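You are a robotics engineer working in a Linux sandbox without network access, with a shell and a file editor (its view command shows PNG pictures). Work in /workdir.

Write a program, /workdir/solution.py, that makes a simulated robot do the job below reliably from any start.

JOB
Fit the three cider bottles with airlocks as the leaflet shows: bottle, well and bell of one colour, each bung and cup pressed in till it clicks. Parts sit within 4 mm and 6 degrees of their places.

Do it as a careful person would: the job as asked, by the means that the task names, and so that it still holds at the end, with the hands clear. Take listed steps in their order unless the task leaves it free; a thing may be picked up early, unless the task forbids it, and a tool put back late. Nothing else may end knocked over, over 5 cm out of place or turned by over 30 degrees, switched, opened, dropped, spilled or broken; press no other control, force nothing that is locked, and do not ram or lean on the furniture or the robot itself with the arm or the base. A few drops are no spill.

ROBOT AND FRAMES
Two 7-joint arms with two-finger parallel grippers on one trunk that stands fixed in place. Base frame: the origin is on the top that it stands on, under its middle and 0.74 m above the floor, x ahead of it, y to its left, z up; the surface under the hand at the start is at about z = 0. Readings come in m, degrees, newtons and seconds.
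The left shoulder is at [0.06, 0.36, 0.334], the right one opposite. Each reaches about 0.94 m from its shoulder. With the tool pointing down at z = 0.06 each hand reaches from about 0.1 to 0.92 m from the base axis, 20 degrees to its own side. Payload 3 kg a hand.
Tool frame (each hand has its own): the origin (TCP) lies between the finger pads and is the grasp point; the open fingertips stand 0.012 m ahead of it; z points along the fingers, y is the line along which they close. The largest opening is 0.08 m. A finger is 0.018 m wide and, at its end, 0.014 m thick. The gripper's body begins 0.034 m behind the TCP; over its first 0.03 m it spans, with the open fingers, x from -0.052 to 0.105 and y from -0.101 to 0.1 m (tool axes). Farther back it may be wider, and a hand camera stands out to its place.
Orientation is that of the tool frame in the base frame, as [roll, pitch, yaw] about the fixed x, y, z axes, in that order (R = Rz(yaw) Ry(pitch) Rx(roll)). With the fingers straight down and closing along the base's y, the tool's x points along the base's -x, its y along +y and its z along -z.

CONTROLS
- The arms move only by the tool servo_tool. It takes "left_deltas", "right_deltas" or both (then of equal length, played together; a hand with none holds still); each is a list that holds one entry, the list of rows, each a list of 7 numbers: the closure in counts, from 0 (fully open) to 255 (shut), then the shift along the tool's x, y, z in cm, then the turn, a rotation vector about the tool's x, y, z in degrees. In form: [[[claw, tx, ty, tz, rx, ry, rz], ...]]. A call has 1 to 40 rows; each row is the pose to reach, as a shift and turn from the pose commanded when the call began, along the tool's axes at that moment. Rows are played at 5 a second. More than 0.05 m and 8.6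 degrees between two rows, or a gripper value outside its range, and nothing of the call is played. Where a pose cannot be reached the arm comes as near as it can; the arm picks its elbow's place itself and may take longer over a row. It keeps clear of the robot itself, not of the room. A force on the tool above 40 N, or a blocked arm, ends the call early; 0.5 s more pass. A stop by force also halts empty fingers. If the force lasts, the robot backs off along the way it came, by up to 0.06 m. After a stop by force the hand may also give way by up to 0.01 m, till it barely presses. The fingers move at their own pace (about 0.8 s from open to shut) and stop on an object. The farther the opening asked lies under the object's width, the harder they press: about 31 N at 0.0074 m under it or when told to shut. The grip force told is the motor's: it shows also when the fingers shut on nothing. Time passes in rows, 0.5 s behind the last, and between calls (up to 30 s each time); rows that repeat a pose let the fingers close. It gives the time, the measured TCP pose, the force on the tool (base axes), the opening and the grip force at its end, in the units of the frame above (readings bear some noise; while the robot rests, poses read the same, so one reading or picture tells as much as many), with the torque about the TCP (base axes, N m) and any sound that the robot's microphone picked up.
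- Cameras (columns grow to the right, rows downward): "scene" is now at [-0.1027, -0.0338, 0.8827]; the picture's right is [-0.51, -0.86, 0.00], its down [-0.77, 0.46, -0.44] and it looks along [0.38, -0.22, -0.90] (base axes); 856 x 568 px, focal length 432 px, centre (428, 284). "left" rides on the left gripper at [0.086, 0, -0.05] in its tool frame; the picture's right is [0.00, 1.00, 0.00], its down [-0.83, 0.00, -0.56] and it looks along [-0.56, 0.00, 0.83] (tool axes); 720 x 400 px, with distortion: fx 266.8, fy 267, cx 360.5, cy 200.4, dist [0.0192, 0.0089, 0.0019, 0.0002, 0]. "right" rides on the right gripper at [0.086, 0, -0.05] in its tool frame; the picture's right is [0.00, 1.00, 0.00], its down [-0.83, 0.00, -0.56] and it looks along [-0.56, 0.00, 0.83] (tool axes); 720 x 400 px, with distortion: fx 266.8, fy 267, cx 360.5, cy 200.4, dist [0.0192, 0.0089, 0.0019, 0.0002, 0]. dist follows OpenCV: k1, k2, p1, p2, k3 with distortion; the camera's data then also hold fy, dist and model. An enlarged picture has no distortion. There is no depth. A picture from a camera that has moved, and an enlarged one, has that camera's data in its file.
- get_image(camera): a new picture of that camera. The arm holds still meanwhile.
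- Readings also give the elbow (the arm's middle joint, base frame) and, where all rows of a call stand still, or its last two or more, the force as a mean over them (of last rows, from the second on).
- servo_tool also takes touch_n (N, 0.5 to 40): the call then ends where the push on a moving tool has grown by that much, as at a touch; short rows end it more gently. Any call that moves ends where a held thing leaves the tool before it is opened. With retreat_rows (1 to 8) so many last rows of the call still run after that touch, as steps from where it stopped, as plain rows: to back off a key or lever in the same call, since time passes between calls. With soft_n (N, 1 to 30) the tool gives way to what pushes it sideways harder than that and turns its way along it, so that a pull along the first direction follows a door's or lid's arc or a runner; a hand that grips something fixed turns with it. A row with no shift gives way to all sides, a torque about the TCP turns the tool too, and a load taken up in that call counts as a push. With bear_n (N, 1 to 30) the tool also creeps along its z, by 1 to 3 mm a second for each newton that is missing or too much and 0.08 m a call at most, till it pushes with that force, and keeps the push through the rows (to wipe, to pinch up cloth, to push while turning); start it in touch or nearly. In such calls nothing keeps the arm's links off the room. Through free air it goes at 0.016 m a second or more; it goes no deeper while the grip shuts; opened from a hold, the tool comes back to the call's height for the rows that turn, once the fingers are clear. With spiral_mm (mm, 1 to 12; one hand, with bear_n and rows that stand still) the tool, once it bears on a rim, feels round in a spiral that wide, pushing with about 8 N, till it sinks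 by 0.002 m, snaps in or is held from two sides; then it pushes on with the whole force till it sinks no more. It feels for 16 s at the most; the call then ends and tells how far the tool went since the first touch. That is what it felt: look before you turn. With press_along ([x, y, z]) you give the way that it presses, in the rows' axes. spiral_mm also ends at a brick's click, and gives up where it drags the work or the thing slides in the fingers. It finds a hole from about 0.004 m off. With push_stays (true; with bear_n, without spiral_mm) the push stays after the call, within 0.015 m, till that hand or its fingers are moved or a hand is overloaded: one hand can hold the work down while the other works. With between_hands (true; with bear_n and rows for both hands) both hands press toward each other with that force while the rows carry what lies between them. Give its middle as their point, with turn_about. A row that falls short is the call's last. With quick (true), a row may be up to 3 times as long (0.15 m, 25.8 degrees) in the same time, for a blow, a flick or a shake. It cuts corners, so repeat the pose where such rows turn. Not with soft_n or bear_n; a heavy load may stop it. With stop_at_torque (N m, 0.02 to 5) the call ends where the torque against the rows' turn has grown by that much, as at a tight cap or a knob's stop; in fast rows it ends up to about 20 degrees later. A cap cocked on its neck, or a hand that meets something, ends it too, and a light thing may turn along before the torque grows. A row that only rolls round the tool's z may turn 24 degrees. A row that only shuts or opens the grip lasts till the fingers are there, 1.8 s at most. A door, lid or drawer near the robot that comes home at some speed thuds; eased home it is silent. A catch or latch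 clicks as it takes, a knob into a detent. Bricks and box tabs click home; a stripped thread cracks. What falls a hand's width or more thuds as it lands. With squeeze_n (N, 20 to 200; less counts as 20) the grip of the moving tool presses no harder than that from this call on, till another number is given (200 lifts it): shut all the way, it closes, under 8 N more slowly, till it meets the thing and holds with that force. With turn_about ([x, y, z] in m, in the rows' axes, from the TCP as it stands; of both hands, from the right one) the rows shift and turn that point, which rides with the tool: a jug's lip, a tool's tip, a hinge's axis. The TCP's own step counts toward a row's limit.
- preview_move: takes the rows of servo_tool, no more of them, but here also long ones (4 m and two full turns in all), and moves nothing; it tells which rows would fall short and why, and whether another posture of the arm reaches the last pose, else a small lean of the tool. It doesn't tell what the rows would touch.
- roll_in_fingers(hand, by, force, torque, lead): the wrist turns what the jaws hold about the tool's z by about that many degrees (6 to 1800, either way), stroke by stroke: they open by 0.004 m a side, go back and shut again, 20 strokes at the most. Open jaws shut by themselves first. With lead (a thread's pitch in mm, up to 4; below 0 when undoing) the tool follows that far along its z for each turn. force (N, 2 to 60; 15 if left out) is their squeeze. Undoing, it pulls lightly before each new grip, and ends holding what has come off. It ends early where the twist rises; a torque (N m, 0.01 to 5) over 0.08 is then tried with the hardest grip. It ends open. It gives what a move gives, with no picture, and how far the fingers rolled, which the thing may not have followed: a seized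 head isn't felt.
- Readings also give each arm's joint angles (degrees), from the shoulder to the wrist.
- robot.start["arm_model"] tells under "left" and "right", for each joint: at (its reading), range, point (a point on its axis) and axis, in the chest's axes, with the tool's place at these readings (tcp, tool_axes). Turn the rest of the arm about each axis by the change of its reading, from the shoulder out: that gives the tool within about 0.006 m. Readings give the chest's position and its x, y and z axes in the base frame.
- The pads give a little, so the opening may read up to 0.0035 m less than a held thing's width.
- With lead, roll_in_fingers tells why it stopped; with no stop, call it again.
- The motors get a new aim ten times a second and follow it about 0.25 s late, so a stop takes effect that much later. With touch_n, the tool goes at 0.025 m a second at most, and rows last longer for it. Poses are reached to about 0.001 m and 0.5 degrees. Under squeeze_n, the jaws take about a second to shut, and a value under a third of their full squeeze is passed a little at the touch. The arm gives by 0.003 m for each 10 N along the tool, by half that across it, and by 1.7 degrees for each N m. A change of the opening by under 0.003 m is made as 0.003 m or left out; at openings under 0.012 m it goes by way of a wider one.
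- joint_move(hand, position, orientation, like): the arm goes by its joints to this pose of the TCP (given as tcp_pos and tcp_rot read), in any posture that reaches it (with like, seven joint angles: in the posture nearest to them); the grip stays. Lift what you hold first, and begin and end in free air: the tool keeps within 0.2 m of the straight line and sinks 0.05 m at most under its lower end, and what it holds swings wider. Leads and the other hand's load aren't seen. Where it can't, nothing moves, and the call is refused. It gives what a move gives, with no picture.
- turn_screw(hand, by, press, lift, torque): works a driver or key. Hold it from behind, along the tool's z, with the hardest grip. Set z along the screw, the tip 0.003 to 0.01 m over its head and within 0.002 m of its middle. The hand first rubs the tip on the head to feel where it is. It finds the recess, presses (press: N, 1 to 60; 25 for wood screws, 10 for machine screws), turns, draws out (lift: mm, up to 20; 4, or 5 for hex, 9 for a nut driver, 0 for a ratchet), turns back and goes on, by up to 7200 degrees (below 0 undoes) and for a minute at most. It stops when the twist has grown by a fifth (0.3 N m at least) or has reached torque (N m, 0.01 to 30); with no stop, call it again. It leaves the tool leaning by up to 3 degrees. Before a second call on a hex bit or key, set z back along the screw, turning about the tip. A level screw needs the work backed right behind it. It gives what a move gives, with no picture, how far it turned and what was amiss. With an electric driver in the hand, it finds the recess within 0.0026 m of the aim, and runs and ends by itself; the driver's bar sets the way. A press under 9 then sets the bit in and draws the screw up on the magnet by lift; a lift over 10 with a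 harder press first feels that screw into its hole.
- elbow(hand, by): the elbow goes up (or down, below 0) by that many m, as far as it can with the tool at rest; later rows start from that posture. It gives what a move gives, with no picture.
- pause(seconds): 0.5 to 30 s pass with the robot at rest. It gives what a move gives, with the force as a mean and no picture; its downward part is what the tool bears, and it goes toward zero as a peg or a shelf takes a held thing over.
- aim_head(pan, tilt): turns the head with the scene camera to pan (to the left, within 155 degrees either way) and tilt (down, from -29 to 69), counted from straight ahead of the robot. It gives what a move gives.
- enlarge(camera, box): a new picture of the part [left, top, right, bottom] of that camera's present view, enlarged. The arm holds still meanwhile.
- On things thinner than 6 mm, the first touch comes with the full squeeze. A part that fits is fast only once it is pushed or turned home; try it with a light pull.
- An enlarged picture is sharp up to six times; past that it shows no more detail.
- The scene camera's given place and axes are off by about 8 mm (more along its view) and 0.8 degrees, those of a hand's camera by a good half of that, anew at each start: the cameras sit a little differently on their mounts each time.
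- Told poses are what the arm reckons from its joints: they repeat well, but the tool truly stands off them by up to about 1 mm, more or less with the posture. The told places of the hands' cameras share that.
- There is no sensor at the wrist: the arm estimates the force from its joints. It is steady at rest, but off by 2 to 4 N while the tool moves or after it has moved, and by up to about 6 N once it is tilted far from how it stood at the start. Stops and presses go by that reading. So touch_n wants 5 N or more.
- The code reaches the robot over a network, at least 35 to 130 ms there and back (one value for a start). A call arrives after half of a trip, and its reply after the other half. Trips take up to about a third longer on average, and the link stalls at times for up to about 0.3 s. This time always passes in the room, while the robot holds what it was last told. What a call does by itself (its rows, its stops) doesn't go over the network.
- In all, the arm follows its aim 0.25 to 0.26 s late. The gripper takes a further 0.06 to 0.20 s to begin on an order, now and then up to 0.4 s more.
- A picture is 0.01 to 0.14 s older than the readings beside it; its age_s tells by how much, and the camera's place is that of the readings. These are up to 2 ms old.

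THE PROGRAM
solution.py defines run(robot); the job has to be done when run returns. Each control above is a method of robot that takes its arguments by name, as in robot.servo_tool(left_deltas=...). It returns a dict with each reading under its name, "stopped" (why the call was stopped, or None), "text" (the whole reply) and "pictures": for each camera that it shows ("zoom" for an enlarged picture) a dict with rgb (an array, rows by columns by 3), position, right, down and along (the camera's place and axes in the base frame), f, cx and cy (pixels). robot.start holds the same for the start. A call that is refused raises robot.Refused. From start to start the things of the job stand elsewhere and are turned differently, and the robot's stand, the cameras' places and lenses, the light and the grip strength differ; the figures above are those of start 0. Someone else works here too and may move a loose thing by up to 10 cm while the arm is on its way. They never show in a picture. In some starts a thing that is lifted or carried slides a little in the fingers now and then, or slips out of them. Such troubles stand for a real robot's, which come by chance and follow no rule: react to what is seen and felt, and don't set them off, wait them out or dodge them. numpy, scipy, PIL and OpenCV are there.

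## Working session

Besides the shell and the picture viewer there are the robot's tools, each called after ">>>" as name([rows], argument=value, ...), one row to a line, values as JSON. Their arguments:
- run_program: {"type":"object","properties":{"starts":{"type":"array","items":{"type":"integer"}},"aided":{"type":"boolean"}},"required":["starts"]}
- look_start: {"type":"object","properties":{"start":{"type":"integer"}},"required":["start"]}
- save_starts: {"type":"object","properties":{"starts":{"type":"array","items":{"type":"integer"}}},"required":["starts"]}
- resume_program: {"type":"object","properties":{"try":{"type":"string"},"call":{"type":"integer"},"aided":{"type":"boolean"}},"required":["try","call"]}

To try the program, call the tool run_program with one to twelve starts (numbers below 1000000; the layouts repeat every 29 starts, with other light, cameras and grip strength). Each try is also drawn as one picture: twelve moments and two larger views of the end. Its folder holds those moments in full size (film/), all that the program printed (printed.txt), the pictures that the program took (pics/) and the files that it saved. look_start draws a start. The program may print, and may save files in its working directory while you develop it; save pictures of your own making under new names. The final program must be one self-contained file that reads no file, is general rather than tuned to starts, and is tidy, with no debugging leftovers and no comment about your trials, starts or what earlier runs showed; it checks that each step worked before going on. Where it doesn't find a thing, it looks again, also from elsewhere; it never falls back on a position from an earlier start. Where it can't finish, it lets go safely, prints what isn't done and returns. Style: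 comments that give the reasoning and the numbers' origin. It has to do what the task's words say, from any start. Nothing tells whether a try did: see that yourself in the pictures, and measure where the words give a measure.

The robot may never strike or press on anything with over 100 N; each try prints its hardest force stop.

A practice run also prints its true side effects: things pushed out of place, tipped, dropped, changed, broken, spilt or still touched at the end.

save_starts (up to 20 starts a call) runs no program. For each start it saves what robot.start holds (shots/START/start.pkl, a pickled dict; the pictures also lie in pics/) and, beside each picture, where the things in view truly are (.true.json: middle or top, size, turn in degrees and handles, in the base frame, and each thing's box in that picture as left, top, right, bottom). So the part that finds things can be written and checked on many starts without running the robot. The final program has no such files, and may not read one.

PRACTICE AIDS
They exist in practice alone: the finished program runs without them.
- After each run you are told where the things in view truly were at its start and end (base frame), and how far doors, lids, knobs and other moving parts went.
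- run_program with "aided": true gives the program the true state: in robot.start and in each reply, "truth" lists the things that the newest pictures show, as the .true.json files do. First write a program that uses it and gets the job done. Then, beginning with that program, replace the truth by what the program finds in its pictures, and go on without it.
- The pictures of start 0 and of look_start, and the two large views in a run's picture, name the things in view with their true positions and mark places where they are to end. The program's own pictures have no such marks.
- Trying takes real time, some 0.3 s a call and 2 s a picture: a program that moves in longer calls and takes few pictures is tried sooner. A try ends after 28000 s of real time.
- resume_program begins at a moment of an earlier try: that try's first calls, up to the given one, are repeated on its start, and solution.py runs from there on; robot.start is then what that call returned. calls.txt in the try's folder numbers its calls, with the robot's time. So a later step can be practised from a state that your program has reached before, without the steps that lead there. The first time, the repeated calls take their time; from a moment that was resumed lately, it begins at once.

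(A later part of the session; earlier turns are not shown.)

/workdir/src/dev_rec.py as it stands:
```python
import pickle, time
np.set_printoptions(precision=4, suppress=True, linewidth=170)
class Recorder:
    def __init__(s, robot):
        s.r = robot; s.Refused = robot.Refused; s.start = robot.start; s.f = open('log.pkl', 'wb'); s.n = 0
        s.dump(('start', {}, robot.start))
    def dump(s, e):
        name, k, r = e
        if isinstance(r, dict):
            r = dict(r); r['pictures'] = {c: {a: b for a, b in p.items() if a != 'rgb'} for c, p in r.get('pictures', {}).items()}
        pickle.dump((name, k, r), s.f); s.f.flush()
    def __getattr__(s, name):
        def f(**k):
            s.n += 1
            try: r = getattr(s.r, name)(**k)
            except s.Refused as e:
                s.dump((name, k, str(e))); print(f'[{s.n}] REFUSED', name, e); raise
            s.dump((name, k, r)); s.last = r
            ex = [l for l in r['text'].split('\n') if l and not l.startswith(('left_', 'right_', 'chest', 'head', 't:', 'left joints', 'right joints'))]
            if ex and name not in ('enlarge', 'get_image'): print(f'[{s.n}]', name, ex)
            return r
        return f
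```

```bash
        arm.load = arm.load.moved(np.linalg.inv(T) @ best[0].T)

    # ------------------------------------------------------------ picking and placing
    def pick(self, arm, part, stance):
        """Closes in on the part, looking at it from three distances, since it may be moved meanwhile."""
        self.use(arm)
        arm.grip(stance.opening)
        self.go(arm, stance.back)
        T, views = stance.T, []
        try:
            for back, radius in ((BACK, 0.08), (0.035, 0.05), (0.0, 0.045)):
                if views:
                    arm.creep(shifted(T, -back * T[:3, 2]), TOUCH if back == 0 else None)
                views = views[-1:] + [self.look(arm, arm.box_round(part.centre, radius + part.size[2] / 4))]
                before, part = part, self.relocate(part, views[-1:])
                if len(views) > 1 and np.linalg.norm(part.centre - before.centre) < 0.006:
                    part = self.relocate(part, views)
                T, opening = self.reaim(arm, part, stance.hold, T, 0.004 if back == 0 else 0.02)
                if back and abs(opening - arm.opening) > 0.004:
                    arm.grip(opening)
            if np.linalg.norm(T[:3, 3] - arm.T[:3, 3]) > 0.0015:
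                arm.creep(T, TOUCH)
            arm.grip(0)
            # Rubber gives by a quarter of its width, and the pads by 3.5 mm.
            if not 0.7 * stance.hold.width - 0.0035 < arm.opening < stance.hold.width + 0.004:
                arm.grip(opening)
                raise Trouble(f"the fingers did not close on the {part} as they should")
        except Trouble:
            arm.glide(shifted(arm.T, (stance.T[:3, 3] - BACK * stance.T[:3, 2]) - arm.T[:3, 3]))
            raise
        self.table.loose.remove(part)
        arm.load = part.moved(np.linalg.inv(arm.T) @ part.T)
        arm.load = arm.load.moved(centred(arm.load.T))
        arm.glide(shifted(arm.T, LIFT[part.kind] * UP), 0.015)

    def reaim(self, arm, part, hold, T, allowed):
        """The grasp, and its opening, that is most like the tool pose T now that the part is seen better."""
        poses, cost, opening = picking(self.scope(arm).without(part), hold, part, 2)
        turns = np.degrees(Rotation.from_matrix(T[:3, :3].T @ poses[:, :3, :3]).magnitude())
        k = np.argmin(cost + turns / 6)
        if np.linalg.norm(poses[k, :3, 3] - T[:3, 3]) > allowed or turns[k] > 20 or np.isinf(cost[k]):
            raise Trouble(f"the {part} lies otherwise than planned for")
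        return poses[k], opening[k]

    def carry(self, arm, goal):
        """Takes the held part to above the goal, in the stance that suits the way it now sits in the fingers."""
        self.held(arm, self.look(arm, arm.box_round(apply(arm.T, arm.load.centre), 0.5 * arm.load.size[2] + 0.01)))
        scope, hold = self.scope(arm), Hold(arm.load.T, arm.opening + 0.002, 0)
        options = stances(scope, hold, *placing(scope, hold, goal), goal.rise)
        if not options:
            raise Trouble(f"the {arm.load} cannot be put there as it is held")
        stance = min(options, key=lambda option: option.cost + travel(option.above, arm.q) / 250)
        self.go(arm, stance.above)
        return stance

    def let_go(self, arm, opening):
        """Opens, and backs the hand off along its fingers. Returns the part as it was left."""
        part, arm.load = arm.load.moved(arm.T @ arm.load.T), None
        arm.grip(opening)
        arm.glide(shifted(arm.T, -BACK * arm.T[:3, 2]), 0.015)
        return part

    def set_down(self, arm, goal):
        stance = self.carry(arm, goal)
        arm.creep(shifted(stance.T, 0.012 * UP))
        arm.glide(shifted(stance.T, -0.0005 * UP), 0.003, touch_n=TOUCH)
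        part = self.let_go(arm, stance.opening + 0.006)
        self.table.loose.append(part)
        self.relocate(part, [self.look(arm, arm.box_round(part.centre, 0.08))])

    def seat(self, arm, colour):
        """Fits the held part at the well of that colour."""
        table, kind = self.table, arm.load.kind
        stance = self.carry(arm, table.goal(kind, colour))
        depth = DEPTHS[kind]
        # Part and base are measured in one picture, so that most of the camera's error drops out.
        for clear in (0.012, 0.003):
            middle = apply(arm.T @ arm.load.T, 0.3 * arm.load.size[2] * UP)
            view = self.look(arm, arm.box_round(middle, 0.5 * arm.load.size[2] + 0.035))
            self.held(arm, view)
            base = table.seat(kind, colour)[1]
            if base:
                table.reseat(base.kind, colour, [view], [arm.load.moved(arm.T @ arm.load.T)])
            T = aligned(arm.T, arm.load.T, table.seat(kind, colour)[0])
            arm.creep(shifted(T, (depth + clear) * UP), TOUCH if clear < 0.01 else None)
        clicked = self.insert(arm, T, kind)
        table.seated[kind, colour] = self.let_go(arm, max(stance.opening, stance.hold.width + 0.012))
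        self.check(arm, kind, colour, clicked)

    def insert(self, arm, T, kind):
        """Lowers the held part to the tool pose T and, if it is a push fit, presses it. Tells if it clicked."""
        push_fit = kind in ("bung", "cup")
        text = arm.glide(shifted(T, -0.001 * UP), 0.003, touch_n=TOUCH)["text"]
        if arm.T[2, 3] - T[2, 3] > DEPTHS[kind] - 0.003:
            # It stands on the rim: the robot feels round for the hole.
            down = (arm.T[:3, :3].T @ -UP).tolist()
            text += arm.stay(bear_n=10, spiral_mm=5, press_along=down)["text"]
            if arm.T[2, 3] - T[2, 3] > DEPTHS[kind] - 0.003:
                raise Trouble(f"the {arm.load} does not find its hole")
            T = shifted(T, (arm.T[:3, 3] - T[:3, 3]) * [1, 1, 0])
            text += arm.glide(shifted(T, -0.001 * UP), 0.003, touch_n=TOUCH)["text"]
        # The arm gives by 3 mm for 10 N, so the aim goes that much deeper, step by step, till the click.
        for beyond in (0.002, 0.004, 0.006, 0.008) if push_fit else ():
            if not heard_click(text) and arm.force[2] < PRESS - 6:
                text += arm.glide(shifted(T, -beyond * UP), 0.003)["text"]
        if arm.force[2] > 4:
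            arm.glide(shifted(arm.T, 0.0003 * UP))
        return heard_click(text) or not push_fit

    def check(self, arm, kind, colour, clicked):
        """Makes sure by eye that the part sits as it should, and presses it home if it has not clicked."""
        table = self.table
        part = table.seated[kind, colour]
        off, lean, support = table.reseat(kind, colour, [self.look(arm, arm.box_round(part.centre, part.radius + 0.02))])
        print(kind, colour, "clicked", clicked, "off", off * 1000, "lean", lean, "support", support)

    def transfer(self, move, colour=None):
        arm = self.arms[move.side]
        try:
            self.pick(arm, move.part, move.pick)
        except Trouble:
            self.failed[arm.side].append(move.pick.T)
            raise
        if colour:
            self.seat(arm, colour)
        else:
            self.set_down(arm, move.goal)

    # ------------------------------------------------------------ deciding what to do next
    def direct_move(self, table, part, colours, bound=np.inf):
        """The best move of the part to its seat at one of those wells, and that well's colour."""
        best = None, None
        for colour in colours:
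            move = part.colour in (None, colour) and best_move(self.scopes(table), part, table.goal(part.kind, colour), bound)
            if move:
                best, bound = (move, colour), move.cost
        return best

    def prospect(self, part, T):
        """What it will cost to seat the part from the pose T when its turn comes."""
        table = self.table.foreseen(part, T)
        colours = [c for c in COLOURS if (part.kind, c) not in table.seated and part.colour in (None, c)]
        move, _ = self.direct_move(table, table.loose[-1], colours[-1:], 2 * AWKWARD)
        return move.cost if move else np.inf

    def move_aside(self, part):
        """The best move of the part to a free spot, from which it can be seated well; and both costs summed."""
        best, bound = None, np.inf
        for spot in self.table.free_spots(part):
            for tilts in SET_DOWN[part.kind]:
                move = best_move(self.scopes(self.table), part, rest_goal(part, spot, tilts), bound - 1.5)
                if move:
                    cost = move.cost + min(self.prospect(part, move.place.T @ move.place.hold.T), 3 * AWKWARD)
                    if cost < bound:
                        best, bound = move, cost
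            if best and bound < best.cost + 3:
                break
        return best, bound

    def clear_rack(self):
        """Moves aside what lies in a well or would be walled in by the bottles. Tells whether there was any."""
        table = self.table
        for part in [p for p in table.loose if p.kind != "bottle"]:
            bottles = [Thing("bottle", table.seat("bottle", c)[0]) for c in COLOURS if ("bottle", c) not in table.seated]
            room = min(bottle.distance(apply(part.T, SKINS[part.kind])).min() for bottle in bottles)
            key = (part.kind, *np.round(part.centre, 2))
            if room < 0.13 and key not in self.passed:
                later = np.inf if room < 0.006 else self.prospect(part, part.T)
                move, cost = self.move_aside(part) if later > AWKWARD - 2 else (None, np.inf)
                if move and (cost - move.cost < later - 2):
                    self.transfer(move)
                    return True
                self.passed.add(key)
        return False

    def step(self, kind):
        """Seats one more part of that kind, or makes a move toward that."""
        table = self.table
        if kind == "bottle" and self.clear_rack():
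            return
        parts = [p for p in table.loose if p.kind == kind]
        colours = [c for c in COLOURS if (kind, c) not in table.seated]
        # A cup is held from the side, and the middle bottle is best reached while its neighbours are bare.
        if kind == "cup" and table.colours[1] in colours:
            colours = [table.colours[1]]
        best = None, None
        for part in parts:
            found = self.direct_move(table, part, colours, best[0].cost if best[0] else np.inf)
            best = found if found[0] else best
        if best[0] and best[0].cost < AWKWARD:
            return self.transfer(*best)
        move, cost = min((self.move_aside(part) for part in parts), key=lambda found: found[1])
        if best[0] and not (move and cost < best[0].cost + 2):
            return self.transfer(*best)
        # What cannot be taken at all is hemmed in: its nearest neighbours go first.
        others = [p for p in table.loose if p.kind not in (kind, "bottle")]
        for other in sorted(others, key=lambda o: min(o.distance(p.centre[None])[0] for p in parts))[:2]:
            move = move or self.move_aside(other)[0]
        if not move:
            raise Trouble(f"no way is found to take a {kind}")
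        self.transfer(move)

    def run(self):
        self.passed = set()
        self.survey()
        near, troubles = None, 0
        for kind in ORDER:
            while any((kind, colour) not in self.table.seated for colour in COLOURS):
                try:
                    self.hunt(near)
                    self.step(kind)
                except Trouble as trouble:
                    print("TROUBLE", trouble.args[0])
                    near, troubles = trouble.args[1] if trouble.args[1:] else None, troubles + 1
                    if troubles > 6 or any(a.load for a in self.arms.values()):
                        raise
        self.use(self.other(self.active))
E
python - <<'E'
s=open('/workdir/src/d_grasp.py').read()
s=s.replace('''def hand_costs(''','''def centred(T):
    """The pose of a part in tool axes once the pads have shut on it and set its axis midway between them."""
    axis = unit(T[:3, 2] * [1, 0, 1])
    return pose(np.stack([np.cross([0, 1, 0], axis), [0, 1, 0], axis], 1), T[:3, 3] * [1, 0, 1])


def aligned(tool, held, seat):
    """The tool pose, turned as little as may be from tool, that brings the round part held to the seat."""
    R = Rotation.align_vectors(seat[None, :3, 2], (tool @ held)[None, :3, 2])[0].as_matrix() @ tool[:3, :3]
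    return pose(R, seat[:3, 3] - R @ held[:3, 3])


def hand_costs(''',1)
open('/workdir/src/d_grasp.py','w').write(s)
s=open('/workdir/src/e_search.py').read()
s=s.replace('''def refine(part''','''# The tilts from which a part may be set down: upright if the hand can, else such that it comes to lie on its side.
SET_DOWN = {"bottle": [(0,)], "bung": [(0,), (90, 110)], "bell": [(0,), (77, 92)], "cup": [(90,)]}


def rest_goal(part, spot, tilts):
    """The goal of setting the part down at the spot with one of the tilts, facing any way."""
    poses = []
    for tilt, yaw in itertools.product(tilts, range(0, 360, 20)):
        for flip in (0, 180) if tilt else (0,):
            R = turn(UP, yaw) @ turn([0, 1, 0], tilt) @ turn(UP, flip)
            T = pose(R, spot - R @ part.middle)
            poses.append(shifted(T, (spot[2] + 0.0005 - lowest(part.moved(T))) * UP))
    return Goal(np.array(poses), 0.07, None)


def refine(part''',1)
s=s.replace('''class Table:''','''# The share of a held part's lines that a good fit finds; the glass and the clear plastic show fewer.
HELD = {"bottle": 0.5, "bell": 0.5, "bung": 0.5, "cup": 0.35}


class Table:''')
s=s.replace('''    @property
    def parts(self):''','''    @property
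    def leaflet(self):
        return self.fixed[1]

    @property
    def parts(self):''')
s=s.replace('''    def goal(self, kind, colour):''','''    def reseat(self, kind, colour, views, others=()):
        """Measures a seated part. Returns how far it is off its seat, by how many degrees it leans from it,
        and how well the views bear that out."""
        others = [*others, self.rack, *(p for name, p in self.seated.items() if name != (kind, colour))]
        part, support = fit(self.seated[kind, colour], views, (0.0015, 0.001, 0.0005),
                            (0.0015, 0.0015, 0.0003, 0.3, 0.3, 1) if kind == "bottle" else (0.0015, 0.0015, 0.0015, 1, 1, 1), others)
        if support > 0.25:
            self.seated[kind, colour] = part
        T = self.seat(kind, colour)[0]
        return part.centre - part.moved(T).centre, angle_between(part.axis, T[:3, 2]), support

    def goal(self, kind, colour):''')
open('/workdir/src/e_search.py','w').write(s)
s=open('/workdir/src/e_vision.py').read()
s=s.replace("    return rack.moved(T), [view for view, *_ in sightings]","    return rack.moved(T)")
open('/workdir/src/e_vision.py','w').write(s)
s=open('/workdir/src/f_robot.py').read()
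s=s.replace('''    @property
    def hand(self):''','''    @property
    def force(self):
        return self.read("contact_force")

    @property
    def hand(self):''')
s=s.replace('''        self.readings.update(reply)
        return reply
''','''        self.readings.update(reply)
        if self.load and self.opening < 0.006:
            part, self.load = self.load.moved(self.T @ self.load.T), None
            raise Trouble(f"the {part} has slipped from the fingers", part.centre)
        return reply
''')
s=s.replace('''    def grip(self''','''    def creep(self, T, touch=None):
        """A straight move among things: it must be in reach, and must not meet anything."""
        if "every row is in reach" not in self.robot.preview_move(**self.rows(T, 0.02))["text"]:
            raise Trouble(f"the {self.side} arm cannot move straight on")
        reply = self.glide(T, 0.005, touch_n=touch) if touch else self.glide(T, 0.015)
        if np.linalg.norm(self.T[:3, 3] - T[:3, 3]) > 0.003:
            raise Trouble(f"the {self.side} hand was held up: {reply['stopped']}")

    def stay(self, **options):
        return self.call("servo_tool", **{f"{self.side}_deltas": [[[self.claw] + [0] * 6] * 2]}, **options)

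    def grip(self''')
s=s.replace('''        return self.call("servo_tool", **{f"{self.side}_deltas": [[[self.claw] + [0] * 6]]})''','''        return self.call("servo_tool", **{f"{self.side}_deltas": [[[self.claw] + [0] * 6]]})''')
s=s.replace('''class Arm:''','''def heard_click(text):
    return any(line.startswith("heard") and ("snap" in line or "click" in line) for line in text.splitlines())


class Arm:''')
open('/workdir/src/f_robot.py','w').write(s)
s=open('/workdir/src/g_job.py').read()
s=s.replace('text += ','text += "\\n" + ')
open('/workdir/src/g_job.py','w').write(s)
E
cat > build.sh <<'E'
#!/bin/sh
cd /workdir
cat src/a_head.py src/b_kin.py src/c_things.py src/d_plan.py src/d_grasp.py src/e_vision.py src/e_search.py src/f_robot.py src/g_job.py > tmp/kin.py
cat tmp/kin.py src/dev_rec.py src/$1.py > solution.py
E
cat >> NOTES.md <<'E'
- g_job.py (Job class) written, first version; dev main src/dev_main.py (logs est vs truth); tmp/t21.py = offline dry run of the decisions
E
cat > tmp/t21.py <<'E'
import sys,time,pickle; sys.path.insert(0,'/workdir/tmp')
import kin as K, numpy as np, rec
def slant(h): return round(np.degrees(np.arctan2(h.T[0,2],-h.T[2,2])))
def height(h): return round(1000*K.apply(np.linalg.inv(h.T),K.PAD*K.UP)[2])
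class J(K.Job):
    def __init__(s,t): s.table=t; s.failed={x:[] for x in K.SIDES}; s.passed=set(); s.line=''; s.active=type('A',(),{'side':'right'})
    def transfer(s,m,colour=None):
        t=s.table; t.loose.remove(m.part); p=m.part.moved(m.place.T@m.place.hold.T); s.active.side=m.side
        s.line+=f" {m.part.kind[:3]}{'' if colour else '>ASIDE(t%d>%d)'%(K.angle_between(m.part.axis,K.UP),K.angle_between(p.axis,K.UP))}:{m.side[0]}{m.cost:.1f}({slant(m.pick.hold)},{height(m.pick.hold)})"
        if colour: t.seated[p.kind,colour]=p
        else: t.loose.append(p)
for run in rec.RUNS[int(sys.argv[1]):int(sys.argv[2])]:
    P=[K.Thing(*a) for a in pickle.load(open(f'/workdir/tmp/things_{run}.pkl','rb'))]
    t=K.Table(P[0],('red','yellow','green'),P[1],P[2]); t.loose=P[3:]; t0=time.time(); j=J(t); n=0
    try:
        for kind in K.ORDER:
            while any(p.kind==kind for p in t.loose) and n<22: j.step(kind); n+=1
            for c in K.COLOURS: t.seated.setdefault((kind,c),K.Thing(kind,t.seat(kind,c)[0]))
    except K.Trouble as e: j.line+=f' !!{e} '+str([(np.round(p.centre,3).tolist(),round(K.angle_between(p.axis,K.UP))) for p in t.loose if p.kind==kind])
    print(run[-3:],'%.0fs'%(time.time()-t0),j.line,flush=True)
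E
./build.sh p9; export OMP_NUM_THREADS=1 OPENBLAS_NUM_THREADS=1; (timeout 550 python tmp/t21.py 0 8 > tmp/o1 2>&1 & timeout 550 python tmp/t21.py 8 16 > tmp/o2 2>&1; wait); cat tmp/o1 tmp/o2
```

```text
116 15s  bel>ASIDE(t0>0):r1.1(45,54) bel>ASIDE(t1>0):l1.5(30,54) bot:l0.4(0,156) bot:r0.8(45,156) bot:l0.9(-15,156) bun:r0.8(15,26) bun:r0.6(30,26) bun:r0.5(45,26) cup:r1.1(60,52) cup:r4.3(-60,75) bel:r0.7(-15,52) bel:r1.1(-30,54) bel:r1.0(30,54)
117 39s  bel>ASIDE(t0>0):l1.2(30,54) cup>ASIDE(t89>89):l2.5(105,52) bot:l0.7(0,156) bot:r0.8(-15,156) bot:l0.8(45,156) bun:r0.7(15,26) bun:r1.7(-30,26) bun:l4.4(-30,30) cup:l2.3(75,53) cup:l1.8(105,45) cup:l3.1(-60,54) bel:l0.7(15,52) bel:l1.1(30,54) bel:l0.8(30,54)
118 22s  bel>ASIDE(t128>92):l2.5(-105,11) bun>ASIDE(t179>110):l3.7(-135,1) cup>ASIDE(t90>89):l3.2(-90,12) bot:l0.5(45,156) bot:l0.4(15,156) bot:l1.0(45,156) bun:l0.7(30,26) bun:l0.9(30,26) bun:l1.8(-90,26) cup:l1.4(-60,52) cup:l2.0(-75,46) cup:l3.6(75,46) bel:l0.4(15,52) bel:r0.8(-15,52) bel:l1.7(90,52)
119 23s  bun>ASIDE(t179>110):l4.4(-135,1) bot:l0.4(30,156) bot:l0.5(30,156) bot:l0.6(-15,156) bun:r0.8(30,26) bun:r1.6(30,26) bun:l1.9(105,27) cup:l1.8(-60,66) cup:l3.4(-90,52) cup:r3.6(-90,59) bel:r0.7(0,52) bel:r0.7(-15,52) bel:r1.1(-45,54)
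120 38s  bun>ASIDE(t78>109):l7.4(-90,27) cup>ASIDE(t90>89):l6.2(75,13) cup>ASIDE(t89>89):l4.0(75,39) bot:l0.3(0,156) bot:l0.4(0,156) bot:l0.8(60,156) bun:l1.9(-90,26) bun:l2.6(60,26) bun:l3.3(-45,26) cup:l1.1(-45,52) cup:r1.2(-60,52) cup:l3.1(75,52) bel:l0.6(0,52) bel:r0.7(15,52) bel:l1.1(-15,52)
121 144s  cup>ASIDE(t89>89):r6.0(-105,12) bot:r0.5(15,156) bot:r0.6(30,156) bot:r0.8(-45,156) bun:r0.5(15,26) bun:r2.3(45,26) bel>ASIDE(t0>0):r1.1(-30,54) bel>ASIDE(t0>0):r0.6(0,52) bel>ASIDE(t0>0):r0.6(0,52) bel>ASIDE(t0>0):r0.6(0,52) bel>ASIDE(t0>0):r0.6(0,52) bel>ASIDE(t0>0):r0.6(0,52) bel>ASIDE(t0>0):r0.6(0,52) bel>ASIDE(t0>0):r0.6(0,52) bel>ASIDE(t0>0):r0.6(0,52) bel>ASIDE(t0>0):r0.6(0,52) bel>ASIDE(t0>0):r0.6(0,52) bel>ASIDE(t0>0):r0.6(0,52) bel>ASIDE(t0>0):r0.6(0,52) bel>ASIDE(t0>0):r0.6(0,52) bel>ASIDE(t0>0):r0.6(0,52) bel>ASIDE(t0>0):r0.6(0,52)
122 24s  bel>ASIDE(t0>0):l1.7(30,54) bun>ASIDE(t0>0):r4.2(30,26) bot:r0.7(15,156) bot:r0.7(-30,156) bot:r0.5(30,156) bun:r0.6(0,26) bun:r0.4(15,26) bun:r0.6(30,26) cup:r1.3(-45,52) cup:r3.4(-60,68) cup:r6.3(-75,39) bel:r0.7(0,52) bel:r0.5(15,52) bel>ASIDE(t77>92):r4.0(120,8) bel:r1.6(-90,52)
124 29s  cup>ASIDE(t89>89):l5.0(75,46) cup>ASIDE(t89>89):l1.2(-75,45) bot:l0.6(45,156) bot:l0.5(15,156) bot:l0.5(0,156) bun:l0.6(15,26) bun:r0.8(15,26) bun:r0.7(-30,26) cup:r1.6(75,52) cup:l1.5(-45,52) cup>ASIDE(t89>89):r4.0(120,9) cup:r1.8(90,52) bel:r0.6(-15,52) bel:r1.1(75,52) bel:r2.4(45,54)
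126 23s  bel>ASIDE(t0>0):l1.3(30,54) bot:l0.6(-15,156) bot:l0.3(0,156) bot:r0.9(-15,156) bun:r0.8(45,26) bun:l2.6(0,26) bun:l5.2(-30,30) cup:r1.4(-60,59) cup:r2.7(-90,52) cup:r3.4(-45,66) bel:r0.6(15,52) bel:l1.1(30,54) bel:l1.7(75,52)
128 34s  bot:r0.6(-15,156) bot:r0.4(0,156) bot:l0.7(0,156) bun:r1.3(30,26) bun:l2.5(30,26) bun:r3.8(60,32) cup:r1.9(-45,59) cup:l2.4(-60,66) cup:r3.9(-75,67) bel:r0.5(15,52) bel:r0.4(0,52) bel:r1.1(-30,54)
132 24s  bel>ASIDE(t179>92):l3.4(150,11) bun>ASIDE(t0>0):l0.9(30,26) bot:l0.7(0,156) bot:l0.6(-15,156) bot:l0.7(45,156) bun:l0.5(30,26) bun:l0.5(30,26) bun:r0.9(30,26) cup:r2.3(-45,52) cup:r4.1(-60,68) cup:l6.6(90,38) bel:l1.0(0,52) bel:l1.8(-75,52) bel:r4.3(-75,52)
139 17s  bun>ASIDE(t176>109):l5.0(-135,1) bot:l0.4(30,156) bot:l0.8(-45,156) bot:l0.9(45,156) bun:l0.8(30,26) bun:l0.9(15,26) bun:l1.8(105,27) cup:r1.2(-45,52) cup:l1.9(105,45) cup:l4.9(-90,52) bel:r0.7(0,52) bel:r0.7(15,52) bel:r3.2(0,52)
140 32s  bun>ASIDE(t176>109):r6.5(-135,1) bot:r0.5(0,156) bot:l0.7(0,156) bot:l0.7(15,156) bun:r0.7(15,26) bun:r1.6(-75,27) bun:l2.0(30,26) cup:r1.4(-45,52) cup:r4.0(60,54) cup:r5.3(-90,52) bel:r0.6(15,52) bel:r0.8(15,52) bel:r0.9(30,54)
142 27s  bel>ASIDE(t127>92):l2.2(135,11) cup>ASIDE(t90>89):l2.2(105,52) bot:l0.6(-30,156) bot:l0.4(45,156) bot:l0.4(0,156) bun:l0.7(30,26) bun:l1.2(30,26) bun:l4.4(90,30) cup:l2.5(-75,53) cup:l1.5(90,52) cup:r3.5(-60,68) bel:r0.7(0,52) bel:r0.4(0,52) bel:l2.1(-75,52)
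143 184s  cup>ASIDE(t89>89):l2.7(105,12) bot:l0.6(0,156) bot:l0.4(0,156) bot:l0.7(45,156) bun:l0.6(15,26) bun:r0.8(15,26) bun>ASIDE(t179>109):r3.0(-135,1) bun:r3.0(105,25) cup:l1.8(75,52) cup:l1.7(105,52) bel>ASIDE(t0>0):r1.5(30,54) bel>ASIDE(t0>0):r1.4(45,54) bel>ASIDE(t0>0):l3.1(0,52) bel>ASIDE(t0>0):l0.6(-15,52) bel>ASIDE(t0>0):l0.6(-15,52) bel>ASIDE(t0>0):l0.6(-15,52) bel>ASIDE(t0>0):l0.6(-15,52) bel>ASIDE(t0>0):l0.6(-15,52) bel>ASIDE(t0>0):l0.6(-15,52) bel>ASIDE(t0>0):l0.6(-15,52) bel>ASIDE(t0>0):l0.6(-15,52) bel>ASIDE(t0>0):l0.6(-15,52)
144 24s  cup>ASIDE(t90>89):r1.8(-75,12) bot:l0.7(15,156) bot:l0.6(30,156) bot:l0.6(45,156) bun:l0.7(15,26) bun:l0.9(30,26) bun:r1.3(30,26) cup:r1.2(-75,52) cup:r1.3(-75,52) cup:l5.9(-90,38) bel:l0.7(15,52) bel:r0.9(-15,52) bel:l1.3(30,54)
```

```bash
cd /workdir && ls && wc -l src/*.py && cat build.sh
```

```text
build.sh
pics
runs
shots
solution.py
src
start0
tmp
    55 src/a_head.py
    66 src/b_kin.py
   255 src/c_things.py
   132 src/d_grasp.py
   177 src/d_plan.py
    22 src/dev_rec.py
   327 src/e_search.py
   242 src/e_vision.py
   134 src/f_robot.py
   371 src/g_job.py
    16 src/p1.py
    40 src/p2.py
    70 src/p3.py
     7 src/p4.py
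    20 src/p5.py
    17 src/p6.py
    20 src/p7.py
    22 src/p8.py
    32 src/p9.py
    62 src/probe_util.py
  2087 total
#!/bin/sh
cd /workdir
cat src/a_head.py src/b_kin.py src/c_things.py src/d_plan.py src/d_grasp.py src/e_vision.py src/e_search.py src/f_robot.py src/g_job.py > tmp/kin.py
cat tmp/kin.py src/dev_rec.py src/$1.py > solution.py
```

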